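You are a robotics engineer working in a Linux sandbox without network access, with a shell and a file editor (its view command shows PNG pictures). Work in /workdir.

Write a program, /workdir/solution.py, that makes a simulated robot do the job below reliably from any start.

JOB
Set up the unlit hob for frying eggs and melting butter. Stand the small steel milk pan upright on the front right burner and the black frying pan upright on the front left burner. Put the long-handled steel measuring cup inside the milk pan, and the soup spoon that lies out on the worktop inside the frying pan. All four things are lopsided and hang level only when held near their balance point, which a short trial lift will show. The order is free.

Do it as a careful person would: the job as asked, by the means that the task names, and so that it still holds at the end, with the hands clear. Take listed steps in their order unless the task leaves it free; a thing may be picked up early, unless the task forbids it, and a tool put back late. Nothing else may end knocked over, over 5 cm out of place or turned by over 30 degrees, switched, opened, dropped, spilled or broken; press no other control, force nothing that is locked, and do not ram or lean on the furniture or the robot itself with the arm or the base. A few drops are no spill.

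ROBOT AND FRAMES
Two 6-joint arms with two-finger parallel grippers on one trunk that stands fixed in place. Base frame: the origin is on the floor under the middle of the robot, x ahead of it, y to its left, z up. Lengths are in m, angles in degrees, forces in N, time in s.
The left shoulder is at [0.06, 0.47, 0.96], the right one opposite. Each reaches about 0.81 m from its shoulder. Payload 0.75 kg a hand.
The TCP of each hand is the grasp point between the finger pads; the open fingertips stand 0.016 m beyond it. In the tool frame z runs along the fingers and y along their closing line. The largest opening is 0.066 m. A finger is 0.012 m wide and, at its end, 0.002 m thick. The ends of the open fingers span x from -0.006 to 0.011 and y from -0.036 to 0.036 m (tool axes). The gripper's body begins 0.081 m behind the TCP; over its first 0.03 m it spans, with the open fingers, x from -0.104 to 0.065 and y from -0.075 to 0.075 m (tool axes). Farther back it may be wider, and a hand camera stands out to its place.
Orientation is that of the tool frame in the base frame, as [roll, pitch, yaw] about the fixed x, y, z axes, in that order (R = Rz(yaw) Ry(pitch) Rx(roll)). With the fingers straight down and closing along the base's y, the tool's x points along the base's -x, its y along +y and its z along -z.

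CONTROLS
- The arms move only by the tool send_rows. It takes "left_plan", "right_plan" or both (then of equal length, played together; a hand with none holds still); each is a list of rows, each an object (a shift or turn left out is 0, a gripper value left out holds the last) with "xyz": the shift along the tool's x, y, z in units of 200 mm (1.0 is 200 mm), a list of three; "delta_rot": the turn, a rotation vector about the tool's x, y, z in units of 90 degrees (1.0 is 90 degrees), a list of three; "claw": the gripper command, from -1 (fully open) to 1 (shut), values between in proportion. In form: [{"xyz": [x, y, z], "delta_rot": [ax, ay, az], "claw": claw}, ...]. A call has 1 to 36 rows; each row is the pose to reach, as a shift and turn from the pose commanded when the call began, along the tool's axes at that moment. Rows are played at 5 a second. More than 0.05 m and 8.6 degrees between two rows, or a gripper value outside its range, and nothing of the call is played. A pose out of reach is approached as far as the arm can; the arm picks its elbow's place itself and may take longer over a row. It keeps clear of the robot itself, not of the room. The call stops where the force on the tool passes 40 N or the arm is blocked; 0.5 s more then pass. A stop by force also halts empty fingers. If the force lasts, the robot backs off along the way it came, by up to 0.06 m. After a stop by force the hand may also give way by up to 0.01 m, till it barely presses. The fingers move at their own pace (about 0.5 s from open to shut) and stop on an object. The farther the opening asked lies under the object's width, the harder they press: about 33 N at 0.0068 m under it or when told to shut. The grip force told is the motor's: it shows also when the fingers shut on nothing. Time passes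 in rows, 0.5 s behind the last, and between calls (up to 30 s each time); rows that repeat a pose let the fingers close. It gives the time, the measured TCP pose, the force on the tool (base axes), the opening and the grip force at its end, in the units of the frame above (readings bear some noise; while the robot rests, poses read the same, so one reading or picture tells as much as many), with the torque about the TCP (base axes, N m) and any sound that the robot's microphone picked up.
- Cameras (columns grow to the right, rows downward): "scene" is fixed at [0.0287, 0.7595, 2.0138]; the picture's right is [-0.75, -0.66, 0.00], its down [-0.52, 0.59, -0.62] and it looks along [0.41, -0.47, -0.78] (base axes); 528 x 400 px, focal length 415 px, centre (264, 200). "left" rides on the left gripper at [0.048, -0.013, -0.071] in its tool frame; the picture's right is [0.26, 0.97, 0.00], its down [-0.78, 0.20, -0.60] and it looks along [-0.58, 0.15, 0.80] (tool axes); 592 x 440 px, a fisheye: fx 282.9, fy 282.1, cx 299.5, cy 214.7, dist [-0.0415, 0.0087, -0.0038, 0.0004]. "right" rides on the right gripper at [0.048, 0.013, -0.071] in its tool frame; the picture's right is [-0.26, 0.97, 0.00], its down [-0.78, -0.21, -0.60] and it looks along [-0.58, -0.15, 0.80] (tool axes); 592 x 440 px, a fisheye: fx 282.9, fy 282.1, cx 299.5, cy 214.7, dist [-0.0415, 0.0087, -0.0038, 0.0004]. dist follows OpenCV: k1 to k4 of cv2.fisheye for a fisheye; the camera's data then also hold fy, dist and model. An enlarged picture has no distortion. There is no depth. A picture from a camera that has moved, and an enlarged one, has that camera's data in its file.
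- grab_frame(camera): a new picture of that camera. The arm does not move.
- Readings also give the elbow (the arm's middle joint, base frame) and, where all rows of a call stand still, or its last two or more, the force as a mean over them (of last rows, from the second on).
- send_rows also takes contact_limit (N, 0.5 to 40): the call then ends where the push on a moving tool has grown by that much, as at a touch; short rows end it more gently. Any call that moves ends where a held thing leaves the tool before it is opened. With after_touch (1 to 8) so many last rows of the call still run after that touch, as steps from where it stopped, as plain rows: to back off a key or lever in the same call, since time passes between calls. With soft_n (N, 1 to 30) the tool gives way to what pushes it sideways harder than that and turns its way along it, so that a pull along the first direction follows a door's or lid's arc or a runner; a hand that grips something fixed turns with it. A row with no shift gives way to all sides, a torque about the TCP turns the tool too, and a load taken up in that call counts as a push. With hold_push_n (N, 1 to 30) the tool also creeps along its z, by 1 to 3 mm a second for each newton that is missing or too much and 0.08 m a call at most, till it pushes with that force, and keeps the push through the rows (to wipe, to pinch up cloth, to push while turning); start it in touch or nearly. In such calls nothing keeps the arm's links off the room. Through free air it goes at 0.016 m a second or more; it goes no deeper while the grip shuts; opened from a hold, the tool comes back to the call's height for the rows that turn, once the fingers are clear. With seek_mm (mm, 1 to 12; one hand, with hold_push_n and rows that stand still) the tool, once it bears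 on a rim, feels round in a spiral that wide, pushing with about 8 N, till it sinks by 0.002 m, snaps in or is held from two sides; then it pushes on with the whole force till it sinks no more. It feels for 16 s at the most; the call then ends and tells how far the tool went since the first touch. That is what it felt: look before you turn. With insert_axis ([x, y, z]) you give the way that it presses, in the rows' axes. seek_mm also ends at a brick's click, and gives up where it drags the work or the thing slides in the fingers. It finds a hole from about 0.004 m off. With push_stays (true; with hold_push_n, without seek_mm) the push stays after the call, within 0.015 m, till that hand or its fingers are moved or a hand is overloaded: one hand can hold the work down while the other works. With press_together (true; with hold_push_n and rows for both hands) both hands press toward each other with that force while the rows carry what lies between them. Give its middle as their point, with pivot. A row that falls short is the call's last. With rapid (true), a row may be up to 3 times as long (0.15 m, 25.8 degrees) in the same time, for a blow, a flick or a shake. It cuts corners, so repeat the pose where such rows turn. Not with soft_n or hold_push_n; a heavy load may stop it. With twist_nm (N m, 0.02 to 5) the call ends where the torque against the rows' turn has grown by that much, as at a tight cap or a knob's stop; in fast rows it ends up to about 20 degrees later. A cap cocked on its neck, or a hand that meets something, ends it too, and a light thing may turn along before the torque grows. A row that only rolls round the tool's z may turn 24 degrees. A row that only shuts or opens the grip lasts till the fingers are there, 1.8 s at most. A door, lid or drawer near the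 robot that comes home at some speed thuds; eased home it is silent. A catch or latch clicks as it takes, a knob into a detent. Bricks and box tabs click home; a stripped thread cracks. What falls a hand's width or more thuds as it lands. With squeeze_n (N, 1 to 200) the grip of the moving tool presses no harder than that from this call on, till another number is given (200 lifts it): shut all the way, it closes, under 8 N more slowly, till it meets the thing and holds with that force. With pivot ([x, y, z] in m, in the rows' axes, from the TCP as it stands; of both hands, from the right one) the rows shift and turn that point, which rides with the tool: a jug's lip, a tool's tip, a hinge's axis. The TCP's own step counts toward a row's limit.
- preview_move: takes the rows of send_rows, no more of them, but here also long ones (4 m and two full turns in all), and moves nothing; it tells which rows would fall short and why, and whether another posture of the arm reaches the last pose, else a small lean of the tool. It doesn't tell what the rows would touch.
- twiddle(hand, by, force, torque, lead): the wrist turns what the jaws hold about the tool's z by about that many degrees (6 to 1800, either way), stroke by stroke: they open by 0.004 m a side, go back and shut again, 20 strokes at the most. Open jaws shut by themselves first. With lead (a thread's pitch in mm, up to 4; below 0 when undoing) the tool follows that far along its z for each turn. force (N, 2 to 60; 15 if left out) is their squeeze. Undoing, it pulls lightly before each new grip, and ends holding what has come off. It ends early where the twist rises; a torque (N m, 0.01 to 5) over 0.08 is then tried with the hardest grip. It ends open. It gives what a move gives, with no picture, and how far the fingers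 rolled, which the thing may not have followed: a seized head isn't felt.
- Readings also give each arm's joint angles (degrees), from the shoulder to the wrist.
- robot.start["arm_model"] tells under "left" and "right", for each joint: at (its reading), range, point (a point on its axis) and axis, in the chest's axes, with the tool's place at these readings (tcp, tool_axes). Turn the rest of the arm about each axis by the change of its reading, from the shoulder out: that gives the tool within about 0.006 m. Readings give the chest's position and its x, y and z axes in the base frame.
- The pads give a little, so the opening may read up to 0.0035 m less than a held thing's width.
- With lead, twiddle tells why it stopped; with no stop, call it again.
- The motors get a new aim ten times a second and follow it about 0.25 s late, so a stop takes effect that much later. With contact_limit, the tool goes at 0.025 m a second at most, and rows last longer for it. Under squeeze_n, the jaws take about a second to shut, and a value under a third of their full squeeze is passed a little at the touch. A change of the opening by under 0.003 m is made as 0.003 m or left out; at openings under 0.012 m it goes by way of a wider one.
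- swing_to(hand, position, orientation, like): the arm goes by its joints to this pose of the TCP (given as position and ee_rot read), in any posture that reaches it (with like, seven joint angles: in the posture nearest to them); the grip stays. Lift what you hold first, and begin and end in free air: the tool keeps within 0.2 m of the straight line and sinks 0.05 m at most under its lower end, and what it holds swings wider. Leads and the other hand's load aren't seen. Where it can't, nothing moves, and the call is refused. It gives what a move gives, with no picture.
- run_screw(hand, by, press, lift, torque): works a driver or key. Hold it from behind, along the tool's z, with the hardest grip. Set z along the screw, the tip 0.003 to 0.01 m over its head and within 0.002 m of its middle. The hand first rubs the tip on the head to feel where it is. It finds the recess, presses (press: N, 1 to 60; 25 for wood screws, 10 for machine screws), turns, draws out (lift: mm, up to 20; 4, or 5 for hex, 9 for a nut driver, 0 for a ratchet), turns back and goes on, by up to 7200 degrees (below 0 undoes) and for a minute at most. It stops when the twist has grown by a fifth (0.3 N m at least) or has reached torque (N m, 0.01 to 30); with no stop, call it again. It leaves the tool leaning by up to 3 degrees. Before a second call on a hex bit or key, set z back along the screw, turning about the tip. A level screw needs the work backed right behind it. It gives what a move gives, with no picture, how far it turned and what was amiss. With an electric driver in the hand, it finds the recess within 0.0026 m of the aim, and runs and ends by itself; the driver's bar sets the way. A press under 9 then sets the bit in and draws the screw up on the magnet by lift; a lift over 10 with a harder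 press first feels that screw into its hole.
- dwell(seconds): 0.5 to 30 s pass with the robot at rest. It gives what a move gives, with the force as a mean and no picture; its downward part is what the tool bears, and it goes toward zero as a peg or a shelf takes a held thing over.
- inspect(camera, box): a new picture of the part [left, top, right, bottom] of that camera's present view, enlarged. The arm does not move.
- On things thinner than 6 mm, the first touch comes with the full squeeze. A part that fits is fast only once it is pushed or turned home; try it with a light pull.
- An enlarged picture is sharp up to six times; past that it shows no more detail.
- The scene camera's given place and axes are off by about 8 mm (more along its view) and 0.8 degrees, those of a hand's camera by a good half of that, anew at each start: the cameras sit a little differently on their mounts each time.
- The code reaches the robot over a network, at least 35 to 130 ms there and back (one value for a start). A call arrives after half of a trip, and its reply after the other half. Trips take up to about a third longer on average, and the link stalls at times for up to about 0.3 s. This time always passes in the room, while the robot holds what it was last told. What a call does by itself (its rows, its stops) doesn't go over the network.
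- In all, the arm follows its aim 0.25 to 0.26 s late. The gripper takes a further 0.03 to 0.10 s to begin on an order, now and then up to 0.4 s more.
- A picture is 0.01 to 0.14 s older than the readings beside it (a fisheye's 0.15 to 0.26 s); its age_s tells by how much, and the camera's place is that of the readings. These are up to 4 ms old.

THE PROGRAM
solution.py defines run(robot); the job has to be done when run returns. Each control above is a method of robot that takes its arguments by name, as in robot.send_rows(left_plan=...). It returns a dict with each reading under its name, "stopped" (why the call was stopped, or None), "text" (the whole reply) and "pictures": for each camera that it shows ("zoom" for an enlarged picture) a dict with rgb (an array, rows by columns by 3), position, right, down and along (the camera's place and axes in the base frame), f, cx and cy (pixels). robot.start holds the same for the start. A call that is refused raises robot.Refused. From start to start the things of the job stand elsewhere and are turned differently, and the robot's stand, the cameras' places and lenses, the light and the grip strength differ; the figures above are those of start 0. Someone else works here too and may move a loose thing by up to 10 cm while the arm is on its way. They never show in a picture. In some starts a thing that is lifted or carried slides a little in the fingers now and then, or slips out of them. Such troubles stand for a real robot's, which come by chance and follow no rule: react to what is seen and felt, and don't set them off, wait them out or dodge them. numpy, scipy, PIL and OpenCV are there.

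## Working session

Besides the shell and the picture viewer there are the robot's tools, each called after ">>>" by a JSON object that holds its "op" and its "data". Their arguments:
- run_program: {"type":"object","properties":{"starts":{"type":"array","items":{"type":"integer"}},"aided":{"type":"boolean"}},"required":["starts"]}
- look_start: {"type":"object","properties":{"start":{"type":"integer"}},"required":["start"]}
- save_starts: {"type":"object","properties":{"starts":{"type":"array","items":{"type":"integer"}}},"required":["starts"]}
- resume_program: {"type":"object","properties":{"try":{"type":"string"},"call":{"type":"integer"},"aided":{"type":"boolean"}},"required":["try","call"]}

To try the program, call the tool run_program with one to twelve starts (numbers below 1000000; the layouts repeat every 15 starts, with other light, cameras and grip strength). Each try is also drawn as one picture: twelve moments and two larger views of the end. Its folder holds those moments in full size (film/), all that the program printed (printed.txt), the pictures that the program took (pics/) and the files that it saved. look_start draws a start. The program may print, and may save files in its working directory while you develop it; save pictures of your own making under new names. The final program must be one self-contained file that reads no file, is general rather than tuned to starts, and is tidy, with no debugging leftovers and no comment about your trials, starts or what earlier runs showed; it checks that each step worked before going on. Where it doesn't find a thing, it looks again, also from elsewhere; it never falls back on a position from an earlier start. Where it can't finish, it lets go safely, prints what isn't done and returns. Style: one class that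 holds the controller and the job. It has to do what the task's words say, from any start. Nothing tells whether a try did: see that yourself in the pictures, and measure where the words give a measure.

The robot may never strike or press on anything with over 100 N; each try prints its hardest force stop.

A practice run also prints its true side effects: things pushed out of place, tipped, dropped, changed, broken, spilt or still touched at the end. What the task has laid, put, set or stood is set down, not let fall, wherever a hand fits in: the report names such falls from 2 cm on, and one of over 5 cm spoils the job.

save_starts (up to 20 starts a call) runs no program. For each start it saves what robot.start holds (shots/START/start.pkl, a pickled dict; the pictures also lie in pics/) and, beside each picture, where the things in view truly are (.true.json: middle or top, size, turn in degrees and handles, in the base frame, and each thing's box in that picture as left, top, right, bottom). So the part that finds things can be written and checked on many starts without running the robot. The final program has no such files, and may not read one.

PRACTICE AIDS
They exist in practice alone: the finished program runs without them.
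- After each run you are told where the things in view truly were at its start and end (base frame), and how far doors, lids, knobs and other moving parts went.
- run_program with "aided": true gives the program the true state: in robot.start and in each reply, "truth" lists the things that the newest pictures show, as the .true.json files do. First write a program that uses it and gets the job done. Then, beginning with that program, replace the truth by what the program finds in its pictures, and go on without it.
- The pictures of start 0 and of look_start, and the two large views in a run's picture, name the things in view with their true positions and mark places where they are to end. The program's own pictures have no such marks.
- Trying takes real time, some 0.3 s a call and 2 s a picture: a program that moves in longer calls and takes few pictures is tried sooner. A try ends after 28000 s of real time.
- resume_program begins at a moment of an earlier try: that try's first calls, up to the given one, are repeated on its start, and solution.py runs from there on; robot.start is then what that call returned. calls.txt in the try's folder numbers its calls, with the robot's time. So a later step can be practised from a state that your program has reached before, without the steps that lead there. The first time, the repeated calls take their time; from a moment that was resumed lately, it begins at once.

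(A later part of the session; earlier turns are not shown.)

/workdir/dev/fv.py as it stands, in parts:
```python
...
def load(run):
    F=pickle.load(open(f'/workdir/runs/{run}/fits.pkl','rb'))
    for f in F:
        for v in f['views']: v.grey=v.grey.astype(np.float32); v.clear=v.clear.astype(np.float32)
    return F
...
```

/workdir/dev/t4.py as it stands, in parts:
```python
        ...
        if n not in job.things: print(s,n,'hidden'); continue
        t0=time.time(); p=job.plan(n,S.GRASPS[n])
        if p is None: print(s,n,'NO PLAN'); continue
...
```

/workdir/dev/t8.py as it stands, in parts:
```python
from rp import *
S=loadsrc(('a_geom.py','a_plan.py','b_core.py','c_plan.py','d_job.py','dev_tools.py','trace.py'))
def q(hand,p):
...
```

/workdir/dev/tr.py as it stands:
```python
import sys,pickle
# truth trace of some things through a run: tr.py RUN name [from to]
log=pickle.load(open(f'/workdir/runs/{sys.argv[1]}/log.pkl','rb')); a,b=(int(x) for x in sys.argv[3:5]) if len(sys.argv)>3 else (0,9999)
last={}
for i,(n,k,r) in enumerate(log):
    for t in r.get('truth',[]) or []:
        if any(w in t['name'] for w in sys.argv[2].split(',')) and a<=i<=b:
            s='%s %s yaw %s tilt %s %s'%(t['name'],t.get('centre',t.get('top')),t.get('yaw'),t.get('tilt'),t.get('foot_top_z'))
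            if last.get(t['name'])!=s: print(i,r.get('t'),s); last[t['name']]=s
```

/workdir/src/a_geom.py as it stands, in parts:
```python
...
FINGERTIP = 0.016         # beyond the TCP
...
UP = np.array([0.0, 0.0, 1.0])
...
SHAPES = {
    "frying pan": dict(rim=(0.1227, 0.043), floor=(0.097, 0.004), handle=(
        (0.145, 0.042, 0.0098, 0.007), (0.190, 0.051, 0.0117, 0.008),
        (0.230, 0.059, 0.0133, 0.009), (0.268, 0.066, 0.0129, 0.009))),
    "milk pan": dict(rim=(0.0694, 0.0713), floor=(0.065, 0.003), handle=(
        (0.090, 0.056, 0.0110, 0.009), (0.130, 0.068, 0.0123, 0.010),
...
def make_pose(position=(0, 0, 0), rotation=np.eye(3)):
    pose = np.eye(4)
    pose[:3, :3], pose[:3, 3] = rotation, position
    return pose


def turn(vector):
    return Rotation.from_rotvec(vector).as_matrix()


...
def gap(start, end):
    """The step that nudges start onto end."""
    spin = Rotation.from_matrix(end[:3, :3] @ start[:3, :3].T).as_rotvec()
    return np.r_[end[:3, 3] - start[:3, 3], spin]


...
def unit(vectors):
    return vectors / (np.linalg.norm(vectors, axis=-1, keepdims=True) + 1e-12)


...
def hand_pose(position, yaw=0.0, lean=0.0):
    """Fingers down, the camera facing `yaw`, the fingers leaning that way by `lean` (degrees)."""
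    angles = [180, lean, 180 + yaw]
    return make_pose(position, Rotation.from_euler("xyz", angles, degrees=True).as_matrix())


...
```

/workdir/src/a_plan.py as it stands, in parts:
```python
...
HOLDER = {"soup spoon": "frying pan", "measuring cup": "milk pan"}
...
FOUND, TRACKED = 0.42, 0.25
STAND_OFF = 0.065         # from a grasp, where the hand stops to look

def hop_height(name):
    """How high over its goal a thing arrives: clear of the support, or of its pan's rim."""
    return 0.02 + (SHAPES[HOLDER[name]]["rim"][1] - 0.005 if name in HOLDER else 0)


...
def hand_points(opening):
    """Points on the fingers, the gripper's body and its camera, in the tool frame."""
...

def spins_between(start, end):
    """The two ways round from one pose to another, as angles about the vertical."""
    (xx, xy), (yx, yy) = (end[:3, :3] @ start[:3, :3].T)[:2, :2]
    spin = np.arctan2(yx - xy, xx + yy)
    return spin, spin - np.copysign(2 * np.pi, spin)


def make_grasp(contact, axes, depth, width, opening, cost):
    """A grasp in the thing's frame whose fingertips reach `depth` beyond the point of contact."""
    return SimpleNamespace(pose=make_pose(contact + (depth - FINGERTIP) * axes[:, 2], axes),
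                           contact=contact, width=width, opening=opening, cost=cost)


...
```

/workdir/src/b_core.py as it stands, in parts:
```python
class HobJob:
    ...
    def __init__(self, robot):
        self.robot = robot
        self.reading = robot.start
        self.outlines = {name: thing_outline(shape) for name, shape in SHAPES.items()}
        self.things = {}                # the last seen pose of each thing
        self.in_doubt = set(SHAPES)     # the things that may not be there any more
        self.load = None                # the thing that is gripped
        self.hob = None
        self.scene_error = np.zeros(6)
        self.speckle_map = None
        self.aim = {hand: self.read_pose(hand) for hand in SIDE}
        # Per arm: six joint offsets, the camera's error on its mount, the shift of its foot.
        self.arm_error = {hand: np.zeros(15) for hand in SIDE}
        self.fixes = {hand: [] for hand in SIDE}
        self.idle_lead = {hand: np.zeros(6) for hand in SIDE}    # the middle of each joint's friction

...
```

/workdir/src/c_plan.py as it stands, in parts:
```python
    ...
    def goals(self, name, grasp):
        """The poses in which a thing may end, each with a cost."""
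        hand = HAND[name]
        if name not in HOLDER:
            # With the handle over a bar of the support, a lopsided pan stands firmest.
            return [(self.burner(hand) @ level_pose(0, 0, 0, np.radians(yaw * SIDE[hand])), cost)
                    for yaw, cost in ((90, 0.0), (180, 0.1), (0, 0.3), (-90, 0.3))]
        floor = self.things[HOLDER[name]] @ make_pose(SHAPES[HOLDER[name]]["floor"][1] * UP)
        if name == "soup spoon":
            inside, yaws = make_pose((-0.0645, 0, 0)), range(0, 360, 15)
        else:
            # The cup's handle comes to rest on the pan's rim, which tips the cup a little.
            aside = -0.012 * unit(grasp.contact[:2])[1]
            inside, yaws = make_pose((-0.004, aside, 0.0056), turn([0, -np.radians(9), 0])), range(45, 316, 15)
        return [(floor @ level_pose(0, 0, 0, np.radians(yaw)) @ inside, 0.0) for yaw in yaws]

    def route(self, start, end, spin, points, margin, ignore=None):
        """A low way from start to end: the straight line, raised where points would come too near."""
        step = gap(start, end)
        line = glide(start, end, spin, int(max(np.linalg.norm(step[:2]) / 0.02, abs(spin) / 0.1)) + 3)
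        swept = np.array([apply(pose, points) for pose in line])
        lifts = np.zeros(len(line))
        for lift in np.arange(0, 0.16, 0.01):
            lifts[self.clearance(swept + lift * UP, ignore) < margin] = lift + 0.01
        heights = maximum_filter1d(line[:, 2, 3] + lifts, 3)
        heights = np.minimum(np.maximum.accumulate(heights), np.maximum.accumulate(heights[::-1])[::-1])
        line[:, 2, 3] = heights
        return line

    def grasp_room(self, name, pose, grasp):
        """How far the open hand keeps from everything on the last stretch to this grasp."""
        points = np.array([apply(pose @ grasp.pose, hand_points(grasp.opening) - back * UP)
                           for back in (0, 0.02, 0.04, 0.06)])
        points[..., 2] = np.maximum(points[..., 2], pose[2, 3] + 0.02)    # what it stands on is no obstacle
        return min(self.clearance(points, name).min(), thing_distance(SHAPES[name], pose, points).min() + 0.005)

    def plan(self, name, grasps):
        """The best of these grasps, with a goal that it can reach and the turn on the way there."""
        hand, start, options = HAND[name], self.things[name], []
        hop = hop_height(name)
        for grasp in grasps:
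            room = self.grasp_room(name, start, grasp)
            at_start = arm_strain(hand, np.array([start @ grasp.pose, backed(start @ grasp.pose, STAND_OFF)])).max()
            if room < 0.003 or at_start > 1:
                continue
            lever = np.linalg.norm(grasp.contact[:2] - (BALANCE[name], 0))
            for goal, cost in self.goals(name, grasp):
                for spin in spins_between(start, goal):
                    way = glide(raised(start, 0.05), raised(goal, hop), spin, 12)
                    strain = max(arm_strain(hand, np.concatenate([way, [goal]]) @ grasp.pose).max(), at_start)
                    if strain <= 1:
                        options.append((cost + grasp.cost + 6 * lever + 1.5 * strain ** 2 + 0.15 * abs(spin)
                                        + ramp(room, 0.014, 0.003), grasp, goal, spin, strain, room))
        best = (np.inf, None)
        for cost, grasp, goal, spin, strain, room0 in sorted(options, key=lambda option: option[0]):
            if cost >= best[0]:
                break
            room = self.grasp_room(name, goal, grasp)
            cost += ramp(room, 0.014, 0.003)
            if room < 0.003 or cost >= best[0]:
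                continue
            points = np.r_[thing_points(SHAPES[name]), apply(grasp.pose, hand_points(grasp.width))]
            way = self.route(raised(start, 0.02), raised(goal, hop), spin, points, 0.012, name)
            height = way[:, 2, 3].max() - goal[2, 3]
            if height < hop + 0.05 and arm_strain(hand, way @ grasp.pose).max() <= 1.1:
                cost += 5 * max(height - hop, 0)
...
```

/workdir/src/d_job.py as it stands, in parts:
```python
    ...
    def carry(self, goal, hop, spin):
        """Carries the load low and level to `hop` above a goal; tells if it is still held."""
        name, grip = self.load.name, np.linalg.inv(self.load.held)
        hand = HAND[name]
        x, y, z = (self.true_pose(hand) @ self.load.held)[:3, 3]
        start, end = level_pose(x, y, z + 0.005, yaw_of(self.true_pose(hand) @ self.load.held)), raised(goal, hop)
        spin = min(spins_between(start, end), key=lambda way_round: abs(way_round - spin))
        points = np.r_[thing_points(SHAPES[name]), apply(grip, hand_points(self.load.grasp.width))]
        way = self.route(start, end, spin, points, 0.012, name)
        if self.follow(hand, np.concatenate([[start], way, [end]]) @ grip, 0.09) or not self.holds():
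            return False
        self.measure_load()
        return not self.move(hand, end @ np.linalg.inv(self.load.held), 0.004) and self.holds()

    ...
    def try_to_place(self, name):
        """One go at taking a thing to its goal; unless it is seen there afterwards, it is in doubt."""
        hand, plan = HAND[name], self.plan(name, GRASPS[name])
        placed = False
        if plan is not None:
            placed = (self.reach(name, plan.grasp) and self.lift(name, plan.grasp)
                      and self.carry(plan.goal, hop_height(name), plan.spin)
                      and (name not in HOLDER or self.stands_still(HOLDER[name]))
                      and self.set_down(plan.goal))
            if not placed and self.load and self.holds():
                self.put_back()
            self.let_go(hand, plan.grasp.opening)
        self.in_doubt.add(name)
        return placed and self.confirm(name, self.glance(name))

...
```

>>> {"op": "resume_program", "data": {"try": "008_start20", "call": 118, "aided": true}}

```text
start 20: the program ran to its end; ended at 148 s after 11 calls; force stops 0; side effects: none; picture: runs/009_start20/film.png
truly, at the start (base frame, m): milk pan middle [0.448, -0.513, 0.959], turned -13.0 degrees; front right burner top [0.535, -0.26, 0.957], turned -90.0 degrees; frying pan middle [0.5, 0.547, 0.948], turned 90.0 degrees; front left burner top [0.535, 0.19, 0.957], turned -90.0 degrees; measuring cup middle [0.434, -0.747, 0.936], turned 12.0 degrees; soup spoon middle [0.341, 0.67, 0.919], turned -90.0 degrees; front left burner knob middle [0.398, 0.097, 0.93], turned to 0.0 degrees (shut 0.0, open 180.0); back left burner knob middle [0.398, 0.031, 0.93], turned to 0.0 degrees (shut 0.0, open 180.0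); middle burner knob middle [0.398, -0.035, 0.93], turned to 0.0 degrees (shut 0.0, open 180.0); back right burner knob middle [0.398, -0.101, 0.93], turned to 0.0 degrees (shut 0.0, open 180.0); oven function knob middle [0.266, 0.035, 0.812], turned to 0.0 degrees (shut 0.0, open 180.0); front left burner cap middle [0.535, 0.19, 0.938], turned -90.0 degrees; front right burner knob middle [0.398, -0.167, 0.93], turned to 0.0 degrees (shut 0.0, open 180.0); oven temperature knob middle [0.266, -0.155, 0.812], turned to -0.0 degrees (shut 0.0, open 290.0); kettle switch middle [0.622, -0.683, 0.948], turned to -0.0 degrees (shut 0.0, open 14.0); left pan support middle [0.64, 0.188, 0.938], turned -90.0 degrees
truly, at the end (base frame, m): milk pan middle [0.419, -0.329, 0.968], turned 1.0 degrees; front right burner top [0.534, -0.191, 0.957], turned -103.0 degrees; frying pan middle [0.55, 0.337, 0.989], turned 79.0 degrees; front left burner top [0.537, 0.26, 0.955], turned -101.0 degrees; measuring cup middle [0.434, -0.747, 0.936], turned 12.0 degrees; soup spoon middle [0.528, 0.262, 0.968], turned -72.0 degrees; front right burner cap middle [0.535, -0.26, 0.938], turned -90.0 degrees; front right burner knob middle [0.398, -0.167, 0.93], turned to 0.0 degrees (shut 0.0, open 180.0); right pan support middle [0.636, -0.213, 0.938], turned -103.0 degrees; back right burner knob middle [0.398, -0.101, 0.93], turned to 0.0 degrees (shut 0.0, open 180.0); back right burner cap middle [0.75, -0.26, 0.938], turned -90.0 degrees; sugar jar middle [0.69, -0.515, 0.957], turned -95.0 degrees; middle burner knob middle [0.398, -0.035, 0.93], turned to 0.0 degrees (shut 0.0, open 180.0); sweets jar clip middle [0.762, -0.44, 0.981], turned to -0.0 degrees (shut 0.0,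 open 80.0); oven temperature knob middle [0.266, -0.155, 0.812], turned to -0.0 degrees (shut 0.0, open 290.0); middle burner cap middle [0.66, -0.034, 0.938], turned -90.0 degrees
truly, parts that move: front left burner knob turns from 0 (shut) to 180 (open) degrees: 0 at the start, 0 to 0 on the way, 0 at the end; back left burner knob turns from 0 (shut) to 180 (open) degrees: 0 at the start, 0 to 0 on the way, 0 at the end; middle burner knob turns from 0 (shut) to 180 (open) degrees: 0 at the start, 0 to 0 on the way, 0 at the end; back right burner knob turns from 0 (shut) to 180 (open) degrees: 0 at the start, 0 to 0 on the way, 0 at the end; oven function knob turns from 0 (shut) to 180 (open) degrees: 0 at the start, 0 to 0 on the way, 0 at the end; front right burner knob turns from 0 (shut) to 180 (open) degrees: 0 at the start, 0 to 0 on the way, 0 at the end; oven temperature knob turns from 0 (shut) to 290 (open) degrees: -0 at the start, -0 to -0 on the way, -0 at the end; kettle switch turns from 0 (shut) to 14 (open) degrees: -0 at the start, -0 to -0 on the way, -0 at the end
2 [0.407, -0.549, 0.984] 0.0053 [11.1, -1.2, -0.1] [([0.446, -0.512, 0.96], -10.0, 1, 0.91)] 
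4 [0.406, -0.546, 0.987] 0.0049 [-1.1, -2.3, -9.2] [([0.446, -0.512, 0.962], -12.0, 2, 0.909)] 
6 [0.412, -0.53, 0.99] 0.0047 [-1.3, -2.1, -8.7] [([0.455, -0.5, 0.965], -18.0, 4, 0.908)] 
8 [0.421, -0.514, 1.024] 0.0042 [-6.0, 0.8, -10.4] [([0.468, -0.492, 0.995], -25.0, 10, 0.928)] 
10 [0.426, -0.488, 1.031] 0.0042 [-12.3, 0.1, -12.4] [([0.477, -0.474, 1.002], -34.0, 10, 0.933)] 
12 [0.433, -0.467, 1.034] 0.0044 [-15.1, -8.0, -5.0] [([0.483, -0.463, 0.995], -44.0, 18, 0.92)] 
14 [0.444, -0.437, 1.037] 0.0053 [-16.2, -10.3, -6.2] [([0.481, -0.44, 0.977], -55.0, 39, 0.858)] 
16 [0.452, -0.406, 1.037] 0.0065 [-14.0, -11.5, 0.0] [([0.47, -0.408, 0.964], -64.0, 58, 0.82)] 
18 [0.465, -0.379, 1.044] 0.0032 [-12.5, -15.9, 4.7] [([0.471, -0.381, 0.967], -63.0, 65, 0.825)] 
20 [0.477, -0.367, 1.055] 0.004 [-14.2, -25.6, 12.2] [([0.48, -0.374, 0.979], -61.0, 71, 0.845)] 
22 [0.478, -0.315, 1.035] 0.0 [8.6, 2.4, 5.4] [([0.419, -0.329, 0.968], 1.0, 0, 0.919)] stopped in row 2 (right hand): the held thing left the tool; the commanded pose is now the measured one
```

```bash
cd /workdir && sed -e 's/ cpu.*//' runs/008_start23/say.txt | cut -c1-170 | awk '/PLAN measuring/{c++} c==1||c==2' | grep -vE "    fix|before op|> |look_for" | grep -E "PLAN|grip 0 |lift|track|search" | head -12; echo; sed -e 's/ cpu.*//' runs/008_start23/say.txt | cut -c1-170 | awk '/PLAN soup/{c++} c==2' | grep -E "PLAN|grip 0 |lift|track|search|before" | head -8;  echo; sed -e 's/ cpu.*//' runs/008_start25/say.txt | cut -c1-190 | grep -E "search milk|before opening milk"; python3 dev/tr.py 008_start23 cup 150 230
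```

```text
PLAN measuring cup r 0.105 az    0 tilt 15 yaw -166>-132 cost 1.18 strain 0.09 room 0.012 0.012 h 0.09
  < track measuring cup ok [0.65] #186 err [-0.3, 1.0, -2.1] yaw -1.3 tilt 0.0/0 truth [0.367, -0.718, 0.936, -166.0, 0.91, 0.962]
  < track measuring cup ok [0.62] #190 err [-0.5, 1.3, -1.0] yaw -2.1 tilt 0.0/0 truth [0.367, -0.718, 0.936, -166.0, 0.91, 0.962]
      grip 0 #192 t 211 at [0.3089, -0.74, 0.9563] lag [0.7 -0.0 -0.4 | 0.0 -0.3 -0.0] F [0.3, -2.8, 6.2] open 0.0154
  < lift measuring cup FAIL [] #192 err [-0.5, 0.3, -1.0] yaw -0.1 tilt 0.0/0 truth [0.367, -0.717, 0.936, -168.0, 0.91, 0.962]
  < search measuring cup ok [[0.68, 0.17, 0.18], [0.22, 0.18, 0.16]] #201 err [-1.0, 0.3, -0.0] yaw -0.4 tilt 0.0/0 truth [0.367, -0.717, 0.936, -168.0, 0.91, 0.962]
PLAN measuring cup r 0.105 az    0 tilt 15 yaw -169>-132 cost 1.19 strain 0.09 room 0.012 0.012 h 0.09
  < track measuring cup ok [0.69] #206 err [-0.3, 0.6, -3.1] yaw -0.0 tilt 0.0/0 truth [0.367, -0.717, 0.936, -168.0, 0.91, 0.962]
  < track measuring cup ok [0.64] #210 err [-0.5, 0.9, -1.0] yaw -1.2 tilt 0.0/0 truth [0.367, -0.717, 0.936, -168.0, 0.91, 0.962]
      grip 0 #212 t 237 at [0.3068, -0.737, 0.9543] lag [1.0 -0.5 0.0 | -0.0 -0.0 -0.1] F [-1.9, 1.6, 5.3] open 0.0154
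  < lift measuring cup FAIL [] #212 err [0.5, -1.1, -1.0] yaw -0.2 tilt 0.0/0 truth [0.366, -0.715, 0.936, -169.0, 0.91, 0.962]
  < search measuring cup ok [[0.71, 0.18, 0.21], [0.16, 0.16, 0.17]] #221 err [-0.1, -0.3, -0.0] yaw -0.4 tilt 0.0/0 truth [0.366, -0.715, 0.936, -169.0, 0.91, 0.962]

PLAN soup spoon r 0.050 az    0 tilt 35 yaw -177> 179 cost 1.12 strain 0.69 room 0.016 0.014 h 0.06
  < track soup spoon ok [0.47] #83 err [-0.1, -3.9, -1.5] yaw -3.4 tilt 0.0/17 truth [0.365, 0.518, 0.919, 6.0, 0.903, 0.936]
  < track soup spoon ok [0.37] #90 err [-0.3, -3.3, -2.7] yaw -3.9 tilt 0.0/17 truth [0.365, 0.518, 0.919, 6.0, 0.903, 0.936]
 > lift soup spoon
      grip 0 #93 t 99 at [0.3842, 0.5022, 0.9299] lag [3.0 1.8 3.4 | 0.4 -0.7 0.1] F [-8.4, -3.4, -1.0] open 0.0039
  < lift soup spoon FAIL [] #94 err [-0.4, -7.3, -26.7] yaw -7.9 tilt 0.0/91 truth [0.365, 0.522, 0.943, 10.0, 0.911, 0.975]
  before opening frying pan [0.456, 0.143, 0.995] 178.0 tilt 0 #95 t 100 at [0.3841, 0.5029, 0.947] lag [4.3 1.7 13.5 | 0.6 -1.9 0.3] F [2.3, -1.0, -11.5] open 0.0014
  before opening soup spoon [0.365, 0.522, 0.944] 10.0 tilt 91 #95 t 100 at [0.3841, 0.5029, 0.947] lag [4.3 1.7 13.5 | 0.6 -1.9 0.3] F [2.3, -1.0, -11.5] open 0.0014

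  < search milk pan ok [[0.62, 0.36, 0.33], [0.43, 0.4, 0.38]] #104 err [0.6, 0.1, -0.0] yaw 0.1 tilt 0.0/0 truth [0.473, -0.425, 0.959, 90.0, 0.91, 1.008]
  before opening milk pan [0.582, -0.184, 1.006] 93.0 tilt 0 #141 t 166 at [0.5254, -0.231, 1.0082] lag [4.3 -1.4 -3.7 | -0.2 -0.4 0.2] F [-13.5, -4.7, 7.3] open 0.0029
  < search milk pan FAIL [[0.19, 0.18, 0.15], [0.29, 0.12, 0.15]] #145 err [5.5, -1.0, 0.0] yaw -3.0 tilt 0.0/0 truth [0.583, -0.184, 1.006, 93.0, 0.957, 1.055]
  < search milk pan ok [[0.32, 0.29, 0.24], [0.6, 0.33, 0.28]] #151 err [1.6, 0.6, -0.0] yaw -0.0 tilt 0.0/0 truth [0.583, -0.184, 1.006, 93.0, 0.957, 1.055]
  before opening milk pan [0.583, -0.184, 1.006] 93.0 tilt 0 #187 t 221 at [0.4903, -0.2694, 1.0306] lag [0.1 2.3 -2.6 | 0.4 0.4 0.0] F [-8.6, -5.6, 3.8] open 0.0160
  < search milk pan ok [[0.3, 0.17, 0.14], [0.6, 0.41, 0.2]] #196 err [0.1, -0.5, -0.0] yaw 0.5 tilt 0.0/0 truth [0.583, -0.184, 1.006, 93.0, 0.957, 1.055]
150 171.7 measuring cup [0.367, -0.718, 0.936] yaw -166.0 tilt 0 [0.91, 0.962]
192 211.1 measuring cup [0.367, -0.717, 0.936] yaw -168.0 tilt 0 [0.91, 0.962]
212 236.8 measuring cup [0.366, -0.715, 0.936] yaw -169.0 tilt 0 [0.91, 0.962]
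```

```bash
cd /workdir/dev && cat > t10.py <<'E'
import sys,pickle,glob,numpy as np
from scipy.spatial.transform import Rotation as R
for d in sorted(sum([glob.glob('/workdir/runs/'+a+'*') for a in sys.argv[1:]],[])):
    log=pickle.load(open(d+'/log.pkl','rb')); cur=None; out=[]
    T={}
    for i,(n,k,r) in enumerate(log):
        new={t['name']:t for t in r.get('truth',[]) or []}
        if n!='send_rows': continue
        key=[x for x in k if x.endswith('_plan')][0]; h=key[:-5]
        f=r[h+'_gripper_force']; w=r[h+'_grip_width']; p=np.array(r[h+'_position']); M=R.from_euler('xyz',r[h+'_ee_rot'],degrees=True).as_matrix()
        if f>10 and w>0.0005:
            if cur is None:
                c=[t for t in new.values() if t['name'] in ('frying pan','milk pan','measuring cup','soup spoon')]
                if not c: continue
                cur=dict(name=min(c,key=lambda t:np.linalg.norm(t['centre']-p))['name'],rel=[],w=[],tilt=[],f=f)
            t=new.get(cur['name'])
            if t: cur['rel'].append(M.T@(t['centre']-p)); cur['w'].append(w); cur['tilt'].append(t['tilt'])
        elif cur:
            if len(cur['rel'])>3:
                rel=np.array(cur['rel']); out.append('%s F%.0f w%.1f-%.1f jump%.0f t%.0f'%(cur['name'][:4],cur['f'],1000*min(cur['w']),1000*max(cur['w']),1000*np.linalg.norm(np.diff(rel,axis=0),axis=1).max(),max(cur['tilt'])))
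            cur=None
    print(d[-7:],' | '.join(out))
E
python3 t10.py 007 008
```

```text
_start2 fryi F26 w2.3-3.9 jump12 t5 | soup F26 w4.4-4.9 jump16 t10 | milk F26 w3.4-3.4 jump8 t3 | meas F26 w19.0-19.0 jump11 t14
_start3 fryi F33 w3.0-3.0 jump6 t3 | soup F34 w4.6-4.6 jump7 t8 | milk F33 w3.8-3.8 jump5 t2 | meas F33 w3.4-3.4 jump5 t11
_start7 fryi F33 w2.9-4.0 jump12 t5 | soup F33 w4.7-4.9 jump8 t4 | milk F33 w4.0-4.0 jump2 t3 | meas F33 w16.5-16.5 jump7 t18
start15 fryi F24 w2.3-3.2 jump4 t6 | soup F24 w3.4-3.4 jump7 t7 | milk F24 w4.0-4.4 jump1 t2 | meas F24 w16.7-16.7 jump5 t12
start16 fryi F20 w3.0-6.6 jump22 t7 | soup F20 w5.0-5.0 jump8 t3 | milk F20 w4.0-4.3 jump2 t4 | meas F20 w15.8-15.8 jump15 t25
start19 fryi F24 w3.1-4.2 jump4 t5 | soup F24 w5.0-5.0 jump7 t3 | milk F24 w3.1-3.1 jump1 t2 | meas F24 w15.7-15.7 jump6 t13
start20 fryi F28 w3.2-4.0 jump3 t4 | soup F28 w4.7-4.9 jump1 t7 | milk F28 w3.2-3.4 jump2 t5 | meas F28 w3.6-3.8 jump2 t10
start21 fryi F28 w3.1-3.7 jump3 t6 | soup F30 w4.1-4.1 jump3 t18 | milk F29 w2.7-2.7 jump2 t2 | meas F29 w16.7-16.7 jump4 t13
start23 fryi F33 w2.1-2.3 jump3 t4 | soup F33 w4.6-4.6 jump1 t17 | milk F33 w3.7-3.7 jump5 t5
start24 fryi F33 w2.7-3.1 jump14 t5 | soup F33 w5.1-5.1 jump16 t7 | milk F32 w3.5-3.5 jump4 t3 | meas F33 w3.5-3.5 jump10 t13
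start25 fryi F22 w3.2-4.4 jump4 t5 | soup F22 w4.9-5.1 jump11 t7 | milk F22 w2.9-3.4 jump12 t2 | meas F22 w16.0-16.1 jump6 t10
```

```bash
cd /workdir && for n in "frying pan" "measuring cup"; do sed -e 's/ cpu.*//' -e 's/ lag \[\([^|]*\)|[^]]*\]/ lag \1/' -e 's/F \[[^]]*\]//' runs/008_start16/say.txt | cut -c1-170 | awk -v n="$n" '$0 ~ "> lift " n {p=1} p; $0 ~ "< try_to_place " n {p=0}' | grep -vE "^ >|< (lift|carry|set_down|try)|before opening (soup|milk)"; done; python3 dev/tr.py 008_start16 frying 35 60
```

```text
      grip 0 #38 t 43 at [0.5028, 0.5, 0.9395] lag 0.3 -0.4 1.3   open 0.0036
      play 3 #39 t 44 at [0.4994, 0.5002, 0.9451] lag 5.3 -0.2 25.3   open 0.0033 
      play 2 #40 t 45 at [0.4992, 0.5004, 0.9565] lag 5.3 -0.6 28.4   open 0.0043 
  < measure_load frying pan ok [0.63] #42 err [1.4, -1.8, 1.4] yaw -0.5 tilt 4.8/5 truth [0.547, 0.496, 0.959, 89.0, 0.903, 1.015]
      play 20 #43 t 50 at [0.531, 0.2273, 1.0157] lag 3.8 -5.5 17.7   open 0.0056 
  < measure_load frying pan ok [0.44] #45 err [0.9, -2.7, 8.0] yaw -0.2 tilt 4.0/6 truth [0.58, 0.216, 1.011, 87.0, 0.947, 1.074]
      play 3 #46 t 51 at [0.534, 0.2232, 1.0155] lag 2.0 -0.6 11.3   open 0.0066 
      play 1 #47 t 52 at [0.5333, 0.226, 1.0106] lag 2.5 0.4 12.7   open 0.0056 
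      play 2 #48 t 53 at [0.533, 0.2279, 1.0016] lag 2.8 -0.5 8.4   open 0.0046 
      play 1 #49 t 54 at [0.5344, 0.228, 0.9965] lag 2.0 -0.8 6.8   open 0.0040 
      play 1 #50 t 54 at [0.5341, 0.2273, 0.9942] lag 2.0 -0.4 4.2   open 0.0040 
      play 1 #51 t 55 at [0.5333, 0.2278, 0.9904] lag 2.3 -0.7 2.6   open 0.0033 
      play 1 #52 t 56 at [0.5331, 0.2283, 0.9887] lag 2.8 -1.4 2.2   open 0.0030 
  before opening frying pan [0.582, 0.221, 0.996] 90.0 tilt 6 #53 t 56 at [0.5331, 0.2283, 0.9887] lag 2.8 -1.4 2.2   open 0.0030
      grip 0.028 #54 t 57 at [0.5337, 0.2293, 0.9845] lag 2.2 -2.4 6.4   open 0.0281
      play 6 #55 t 59 at [0.5113, 0.2586, 1.0302] lag -2.3 2.1 17.7   open 0.0281 
  < search frying pan ok [[0.27, 0.25], [0.64, 0.32, 0.28]] #57 err [0.7, 0.9, 0.0] yaw 0.2 tilt 0.0/0 truth [0.584, 0.22, 0.995, 90.0, 0.957, 1.033]
      grip 0 #157 t 168 at [0.3928, -0.7337, 0.9573] lag 0.6 -1.7 0.9   open 0.0158
      play 3 #158 t 169 at [0.3928, -0.734, 0.9677] lag 1.3 -1.8 19.7   open 0.0158 
      play 1 #159 t 170 at [0.3919, -0.7339, 0.9772] lag 2.1 -1.9 19.9   open 0.0158 
  < measure_load measuring cup ok [0.7] #161 err [-3.2, 0.3, 1.3] yaw -0.8 tilt 0.5/1 truth [0.397, -0.784, 0.955, 105.0, 0.928, 0.982]
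      play 37 #163 t 179 at [0.535, -0.3883, 1.1282] lag 0.9 1.2 6.1   open 0.0158 
  < measure_load measuring cup ok [0.18] #165 err [3.1, 7.2, 12.9] yaw 1.2 tilt 9.5/24 truth [0.56, -0.343, 1.085, -136.0, 1.026, 1.143]
      play 2 #166 t 180 at [0.5347, -0.386, 1.1177] lag 1.1 0.2 1.5   open 0.0158 
  < stands_still milk pan ok [0.52] #168 err [-0.5, 0.3, -0.0] yaw 0.9 tilt 0.0/0 truth [0.512, -0.307, 1.006, -180.0, 0.957, 1.055]
      play 3 #169 t 181 at [0.5356, -0.3864, 1.0989] lag -3.0 -0.2 16.8   open 0.0158 
      play 2 #170 t 182 at [0.5363, -0.3872, 1.0808] lag -3.8 0.4 19.3   open 0.0158 
      play 2 #171 t 183 at [0.5363, -0.3872, 1.0641] lag -4.1 0.7 21.0   open 0.0158 
      play 2 #172 t 184 at [0.5358, -0.3874, 1.0516] lag -3.8 1.2 18.5   open 0.0158 
      play 2 #173 t 185 at [0.5354, -0.3871, 1.0411] lag -3.5 1.2 16.6   open 0.0158 
      play 2 #174 t 186 at [0.5341, -0.3874, 1.0319] lag -0.8 1.8 11.2   open 0.0158 
      play 1 #175 t 187 at [0.5341, -0.3866, 1.0302] lag -1.2 1.2 5.5   open 0.0158 
      play 1 #176 t 188 at [0.5344, -0.3865, 1.0301] lag -0.5 0.9 2.4   open 0.0158 
      play 1 #177 t 188 at [0.5352, -0.3862, 1.0299] lag -0.4 0.4 -0.4   open 0.0158 
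      play 1 #178 t 189 at [0.5354, -0.3862, 1.0294] lag -0.2 -0.1 -2.8   open 0.0158 
      play 1 #179 t 190 at [0.5352, -0.3863, 1.0259] lag 0.3 -0.4 -1.6   open 0.0158 
  before opening measuring cup [0.568, -0.33, 1.005] -134.0 tilt 1 #180 t 190 at [0.5352, -0.3863, 1.0259] lag 0.3 -0.4 -1.6   open 0.0158
      grip 0.038 #181 t 192 at [0.5347, -0.3862, 1.0258] lag 0.8 -0.5 -1.5   open 0.0380
      play 7 #182 t 194 at [0.5165, -0.4053, 1.0732] lag -1.6 -0.5 23.5   open 0.0380 
  < track measuring cup ok [0.54] #184 err [-5.5, 4.2, -0.8] yaw -2.0 tilt 8.1/9 truth [0.569, -0.331, 0.999, -134.0, 0.961, 1.038]
35 None frying pan [0.55, 0.497, 0.948] yaw 90.0 tilt 0 [0.91, 0.986]
39 43.8 frying pan [0.546, 0.494, 0.951] yaw 87.0 tilt 2 [0.908, 0.995]
40 44.8 frying pan [0.547, 0.496, 0.959] yaw 89.0 tilt 5 [0.903, 1.015]
43 49.7 frying pan [0.58, 0.216, 1.011] yaw 87.0 tilt 6 [0.947, 1.074]
46 51.2 frying pan [0.584, 0.214, 1.009] yaw 89.0 tilt 7 [0.946, 1.072]
47 52.0 frying pan [0.584, 0.218, 1.005] yaw 90.0 tilt 5 [0.951, 1.059]
48 52.9 frying pan [0.583, 0.22, 0.999] yaw 90.0 tilt 3 [0.951, 1.046]
49 53.7 frying pan [0.584, 0.22, 0.995] yaw 90.0 tilt 2 [0.948, 1.043]
50 54.5 frying pan [0.584, 0.219, 0.995] yaw 90.0 tilt 2 [0.95, 1.04]
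51 55.2 frying pan [0.582, 0.22, 0.996] yaw 90.0 tilt 5 [0.939, 1.052]
52 56.0 frying pan [0.582, 0.221, 0.996] yaw 90.0 tilt 6 [0.933, 1.059]
54 57.4 frying pan [0.585, 0.218, 0.995] yaw 90.0 tilt 0 [0.957, 1.033]
55 59.2 frying pan [0.584, 0.22, 0.995] yaw 90.0 tilt 0 [0.957, 1.033]
```

```bash
cd /workdir/src && python3 - <<'E'
s=open('a_plan.py').read()
a=s.index('def make_grasp')
s=s[:a]+'''def make_grasp(contact, axes, depth, openings, cost):
    """A grasp in the thing's frame whose fingertips reach `depth` beyond the point of contact.

    `openings` are those of the fingers as they come, as they hold and as they leave.
    """
    return SimpleNamespace(pose=make_pose(contact + (depth - FINGERTIP) * axes[:, 2], axes), contact=contact,
                           opening=openings[0], width=openings[1], release=openings[2], cost=cost)


def wall_grasps(radius, height, slope, depth, release, azimuths, leans):
    """Pinches of a bowl's wall at these angles from the handle, leaning along the wall."""
    grasps, slope = [], np.radians(slope)
    for outward in map(heading, np.radians(azimuths)):
        down = -np.sin(slope) * outward - np.cos(slope) * UP
        for closing in np.outer((-1, 1), np.cos(slope) * outward - np.sin(slope) * UP):
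            for lean in leans:
                axes = np.c_[np.cross(closing, down), closing, down] @ turn([0, -np.radians(lean), 0])
                grasps.append(make_grasp(radius * outward + height * UP + (depth - 0.012) * down, axes,
                                         0.012, (0.028, 0.003, release), abs(lean) / 100))
    return grasps


def handle_grasps(x, height, width, depth, leans):
    """Pinches of a handle's edges, with the camera facing the bowl or the handle's end."""
    return [make_grasp(np.array([x, 0, height]), hand_pose(UP, yaw, lean)[:3, :3], depth - abs(lean) / 7000,
                       (0.038, width, width + 0.013), abs(lean) / 100 + (yaw == 0) * 0.2)
            for yaw in (180, 0) for lean in leans]


def all_grasps():
    leans = (0, 15, 25, 35)
    return {
        "frying pan": wall_grasps(0.1227, 0.043, 33, 0.036, 0.028, (-60, -45, -35, 35, 45, 60), (0,)),
        "milk pan": wall_grasps(0.067, 0.0713, 0, 0.042, 0.028,
                                (-150, -135, -50, 45, 60, 75, 90, 110, 130, 150, 180), leans),
        "measuring cup": wall_grasps(0.039, 0.052, 3, 0.026, 0.018, (-90, -70, -50, 50, 70, 90), leans)
        + handle_grasps(0.066, 0.0513, 0.017, 0.023, (-15,) + leans)
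        + handle_grasps(0.100, 0.0515, 0.018, 0.023, (-15,) + leans),
        "soup spoon": handle_grasps(0.050, 0.017, 0.006, 0.014, leans),
    }
'''
s=s.replace('return 0.02 + (SHAPES[HOLDER[name]]["rim"][1] - 0.005 if name in HOLDER else 0)','return 0.025 + (SHAPES[HOLDER[name]]["rim"][1] - 0.005 if name in HOLDER else 0)')
s=s.replace('STAND_OFF = 0.065 ','LEG = 0.04                # a load is carried this far between two looks at it\nMARGIN = 0.018            # and keeps this far from everything\nSTAND_OFF = 0.065 ')
s=s.replace('''def spins_between''','''def legs_of(way):
    """Splits a way into stretches of about one LEG."""
    steps = np.array([gap(a, b) for a, b in zip(way, way[1:])])
    lengths = np.maximum(np.linalg.norm(steps[:, :3], axis=1), 0.15 * np.linalg.norm(steps[:, 3:], axis=1))
    marks = (np.cumsum(lengths) - lengths / 2) // LEG
    return [way[1:][marks == mark] for mark in np.unique(marks)]


def spins_between''')
open('a_plan.py','w').write(s)

s=open('c_plan.py').read()
s=s.replace('''            aside = -0.012 * unit(grasp.contact[:2])[1]
            inside, yaws = make_pose((-0.004, aside, 0.0056), turn([0, -np.radians(9), 0])), range(45, 316, 15)''',
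'''            # It stands off the middle to leave room for fingers that reach into the pan.
            x, y = -0.012 * unit(grasp.contact[:2]) * (grasp.contact[0] < 0.08)
            inside, yaws = make_pose((x, y, 0.0056), turn([0, -np.radians(9), 0])), range(45, 316, 15)''')
s=s.replace('line[:, 2, 3] + lifts, 3)','line[:, 2, 3] + lifts, 5)')
s=s.replace('def grasp_room(self, name, pose, grasp):','def grasp_room(self, name, pose, grasp, opening):').replace('hand_points(grasp.opening) - back','hand_points(opening) - back')
s=s.replace('self.grasp_room(name, start, grasp)','self.grasp_room(name, start, grasp, grasp.opening)').replace('self.grasp_room(name, goal, grasp)','self.grasp_room(name, goal, grasp, grasp.release)')
s=s.replace('points, 0.012, name)','points, MARGIN, name)').replace('6 * lever','10 * lever')
open('c_plan.py','w').write(s)
s=open('b_core.py').read()
s=s.replace('''        self.things = {}   ''','''        self.grasps = all_grasps()
        self.things = {}   ''')
open('b_core.py','w').write(s)
E
cd .. && sed -i 's/S.GRASPS\[n\]/job.grasps[n]/' dev/t4.py && sed -i 's/GRASPS\[name\]/self.grasps[name]/' src/d_job.py && python3 dev/t4.py 2>&1 | cut -c1-130 | sort -s -k2,2 | sed 's/ cost/ c/; s/strain/s/'
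```

```text
0 frying r 0.110 az  -35 tilt 33 yaw  178> 180 spin    2 c 2.03 s 0.00 room 0.008 0.008 h 0.03 0.2s
1 frying r 0.110 az   35 tilt 33 yaw   90>  90 spin    0 c 1.92 s 0.00 room 0.008 0.008 h 0.03 0.2s
2 frying r 0.110 az   35 tilt 33 yaw   90>  90 spin    0 c 1.92 s 0.00 room 0.008 0.008 h 0.03 0.2s
3 frying r 0.110 az   35 tilt 33 yaw   90>  90 spin    0 c 1.92 s 0.00 room 0.008 0.008 h 0.03 0.1s
4 frying r 0.110 az   35 tilt 33 yaw   92>  90 spin   -2 c 1.93 s 0.00 room 0.008 0.008 h 0.03 0.1s
5 frying r 0.110 az   35 tilt 33 yaw   90>  90 spin    0 c 1.92 s 0.00 room 0.008 0.008 h 0.03 0.1s
6 frying r 0.110 az   35 tilt 33 yaw   90>  90 spin    0 c 1.92 s 0.00 room 0.008 0.008 h 0.03 0.1s
7 frying r 0.110 az   35 tilt 33 yaw   90>  90 spin    0 c 1.92 s 0.00 room 0.008 0.008 h 0.03 0.1s
8 frying r 0.110 az  -35 tilt 33 yaw  175> 180 spin    5 c 2.06 s 0.12 room 0.008 0.008 h 0.03 0.1s
9 frying r 0.110 az   35 tilt 33 yaw   90>  90 spin    0 c 1.92 s 0.00 room 0.008 0.008 h 0.03 0.1s
10 frying r 0.110 az   35 tilt 33 yaw   90>  90 spin    0 c 1.92 s 0.00 room 0.008 0.008 h 0.03 0.1s
11 frying r 0.110 az   35 tilt 33 yaw   90>  90 spin    0 c 1.92 s 0.00 room 0.008 0.008 h 0.03 0.2s
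12 frying r 0.110 az   35 tilt 33 yaw   90>  90 spin    0 c 1.92 s 0.00 room 0.008 0.008 h 0.03 0.1s
13 frying r 0.110 az   35 tilt 33 yaw   90>  90 spin    0 c 1.92 s 0.00 room 0.008 0.008 h 0.03 0.1s
14 frying r 0.110 az   35 tilt 33 yaw   90>  90 spin    0 c 1.92 s 0.00 room 0.008 0.008 h 0.03 0.1s
0 measur r 0.100 az    0 tilt 35 yaw  177>-135 spin   48 c 2.89 s 0.77 room 0.012 0.008 h 0.09 0.9s
1 measur r 0.038 az   50 tilt 15 yaw  104>  75 spin  -29 c 1.94 s 0.63 room 0.012 0.007 h 0.09 0.9s
2 measur r 0.100 az    0 tilt 35 yaw -145>-150 spin   -5 c 2.04 s 0.00 room 0.012 0.008 h 0.12 1.7s
3 measur r 0.038 az   50 tilt 15 yaw   48>  60 spin   12 c 1.87 s 0.63 room 0.012 0.007 h 0.09 1.1s
4 measur r 0.038 az  -50 tilt 15 yaw -166> -30 spin  136 c 1.78 s 0.26 room 0.012 0.007 h 0.11 2.0s
5 measur r 0.038 az  -50 tilt 15 yaw   12>   0 spin  -12 c 1.58 s 0.40 room 0.012 0.007 h 0.10 1.5s
6 measur r 0.100 az    0 tilt 35 yaw -170>-135 spin   35 c 2.02 s 0.19 room 0.012 0.008 h 0.09 1.0s
7 measur r 0.038 az  -50 tilt 15 yaw  -47> -30 spin   17 c 2.34 s 0.83 room 0.012 0.007 h 0.09 1.0s
8 measur r 0.038 az  -50 tilt 15 yaw -166> -45 spin  121 c 1.59 s 0.07 room 0.012 0.007 h 0.09 1.3s
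9 measur r 0.038 az  -50 tilt 15 yaw -110> -30 spin   80 c 1.58 s 0.26 room 0.012 0.007 h 0.09 1.2s
10 measur r 0.100 az    0 tilt 35 yaw  108> 180 spin   72 c 2.06 s 0.01 room 0.012 0.008 h 0.09 0.8s
11 measur r 0.100 az    0 tilt 35 yaw  156>-135 spin   69 c 2.14 s 0.23 room 0.012 0.008 h 0.09 0.8s
12 measur r 0.038 az  -50 tilt 15 yaw -100> -30 spin   70 c 2.49 s 0.83 room 0.012 0.007 h 0.09 1.0s
13 measur r 0.038 az  -50 tilt 15 yaw   -1> -15 spin  -14 c 1.30 s 0.07 room 0.012 0.007 h 0.09 1.1s
14 measur r 0.038 az   50 tilt 15 yaw   27>  75 spin   48 c 1.80 s 0.53 room 0.012 0.007 h 0.09 1.4s
0 milk p r 0.067 az   90 tilt 25 yaw -172>-180 spin   -8 c 2.87 s 0.79 room 0.010 0.010 h 0.03 0.5s
1 milk p r 0.067 az  -50 tilt 15 yaw  152>-180 spin   28 c 0.96 s 0.19 room 0.014 0.014 h 0.03 0.7s
2 milk p r 0.067 az  -50 tilt 15 yaw   -5> -90 spin  -85 c 1.11 s 0.33 room 0.014 0.014 h 0.03 0.5s
3 milk p r 0.067 az  -50 tilt 15 yaw -176>-180 spin   -4 c 0.90 s 0.19 room 0.014 0.014 h 0.03 0.7s
4 milk p r 0.067 az  -50 tilt  0 yaw    3> -90 spin  -93 c 0.78 s 0.00 room 0.015 0.015 h 0.03 0.5s
5 milk p r 0.067 az  -50 tilt  0 yaw  -13> -90 spin  -77 c 0.73 s 0.00 room 0.015 0.015 h 0.03 0.5s
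6 milk p r 0.067 az   60 tilt 15 yaw -178>-180 spin   -2 c 1.32 s 0.53 room 0.014 0.014 h 0.03 0.5s
7 milk p r 0.067 az   60 tilt 15 yaw  178>-180 spin    2 c 0.99 s 0.25 room 0.014 0.014 h 0.03 0.5s
8 milk p r 0.067 az   45 tilt  0 yaw -177>-180 spin   -3 c 0.61 s 0.00 room 0.015 0.015 h 0.03 0.5s
9 milk p r 0.067 az   45 tilt  0 yaw   95>-180 spin   85 c 0.87 s 0.17 room 0.015 0.015 h 0.03 0.5s
10 milk p r 0.067 az   60 tilt 15 yaw   90>  90 spin    0 c 1.22 s 0.29 room 0.014 0.014 h 0.03 0.6s
11 milk p r 0.067 az   60 tilt 15 yaw  174>-180 spin    6 c 1.00 s 0.25 room 0.014 0.014 h 0.03 0.4s
12 milk p r 0.067 az   60 tilt 15 yaw -169>-180 spin  -11 c 1.02 s 0.25 room 0.014 0.014 h 0.03 0.4s
13 milk p r 0.067 az   45 tilt  0 yaw   90>-180 spin   90 c 0.84 s 0.01 room 0.015 0.015 h 0.03 0.5s
14 milk p r 0.067 az   45 tilt  0 yaw   90>-180 spin   90 c 0.94 s 0.27 room 0.015 0.015 h 0.03 0.5s
0 soup s r 0.050 az    0 tilt 35 yaw   73> -45 spin -118 c 1.84 s 0.44 room 0.016 0.007 h 0.07 0.5s
1 soup s r 0.050 az    0 tilt 35 yaw  180> 150 spin  -30 c 1.80 s 0.67 room 0.016 0.008 h 0.08 0.3s
2 soup s r 0.050 az    0 tilt 35 yaw  108> 150 spin   42 c 1.21 s 0.32 room 0.016 0.008 h 0.06 0.3s
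3 soup s r 0.050 az    0 tilt 35 yaw   90> 150 spin   60 c 1.78 s 0.67 room 0.016 0.008 h 0.06 0.7s
4 soup s r 0.050 az    0 tilt 25 yaw  -70> -60 spin   10 c 1.22 s 0.31 room 0.016 0.008 h 0.06 0.4s
5 soup s r 0.050 az    0 tilt 25 yaw   90> 120 spin   30 c 1.20 s 0.43 room 0.016 0.008 h 0.06 0.3s
6 soup s r 0.050 az    0 tilt 35 yaw  -82> 165 spin -113 c 1.28 s 0.05 room 0.016 0.008 h 0.07 0.5s
7 soup s r 0.050 az    0 tilt 35 yaw  -95> 150 spin -115 c 1.42 s 0.32 room 0.016 0.008 h 0.07 0.5s
8 soup s r 0.050 az    0 tilt 35 yaw  180> 165 spin  -15 c 1.18 s 0.35 room 0.016 0.008 h 0.07 0.3s
9 soup s r 0.050 az    0 tilt 25 yaw  101> 135 spin   34 c 1.11 s 0.32 room 0.016 0.008 h 0.07 0.5s
10 soup s r 0.050 az    0 tilt 35 yaw  -77> -45 spin   32 c 1.46 s 0.32 room 0.016 0.007 h 0.06 0.8s
11 soup s r 0.050 az    0 tilt 35 yaw  103> 150 spin   47 c 1.23 s 0.32 room 0.016 0.008 h 0.07 0.3s
12 soup s r 0.050 az    0 tilt 35 yaw   90> 150 spin   60 c 1.36 s 0.42 room 0.016 0.008 h 0.06 0.5s
13 soup s r 0.050 az    0 tilt 35 yaw  106> 120 spin   14 c 1.10 s 0.26 room 0.016 0.008 h 0.07 0.3s
14 soup s r 0.050 az    0 tilt 25 yaw  180> 180 spin   -0 c 0.97 s 0.08 room 0.016 0.008 h 0.09 1.1s
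```

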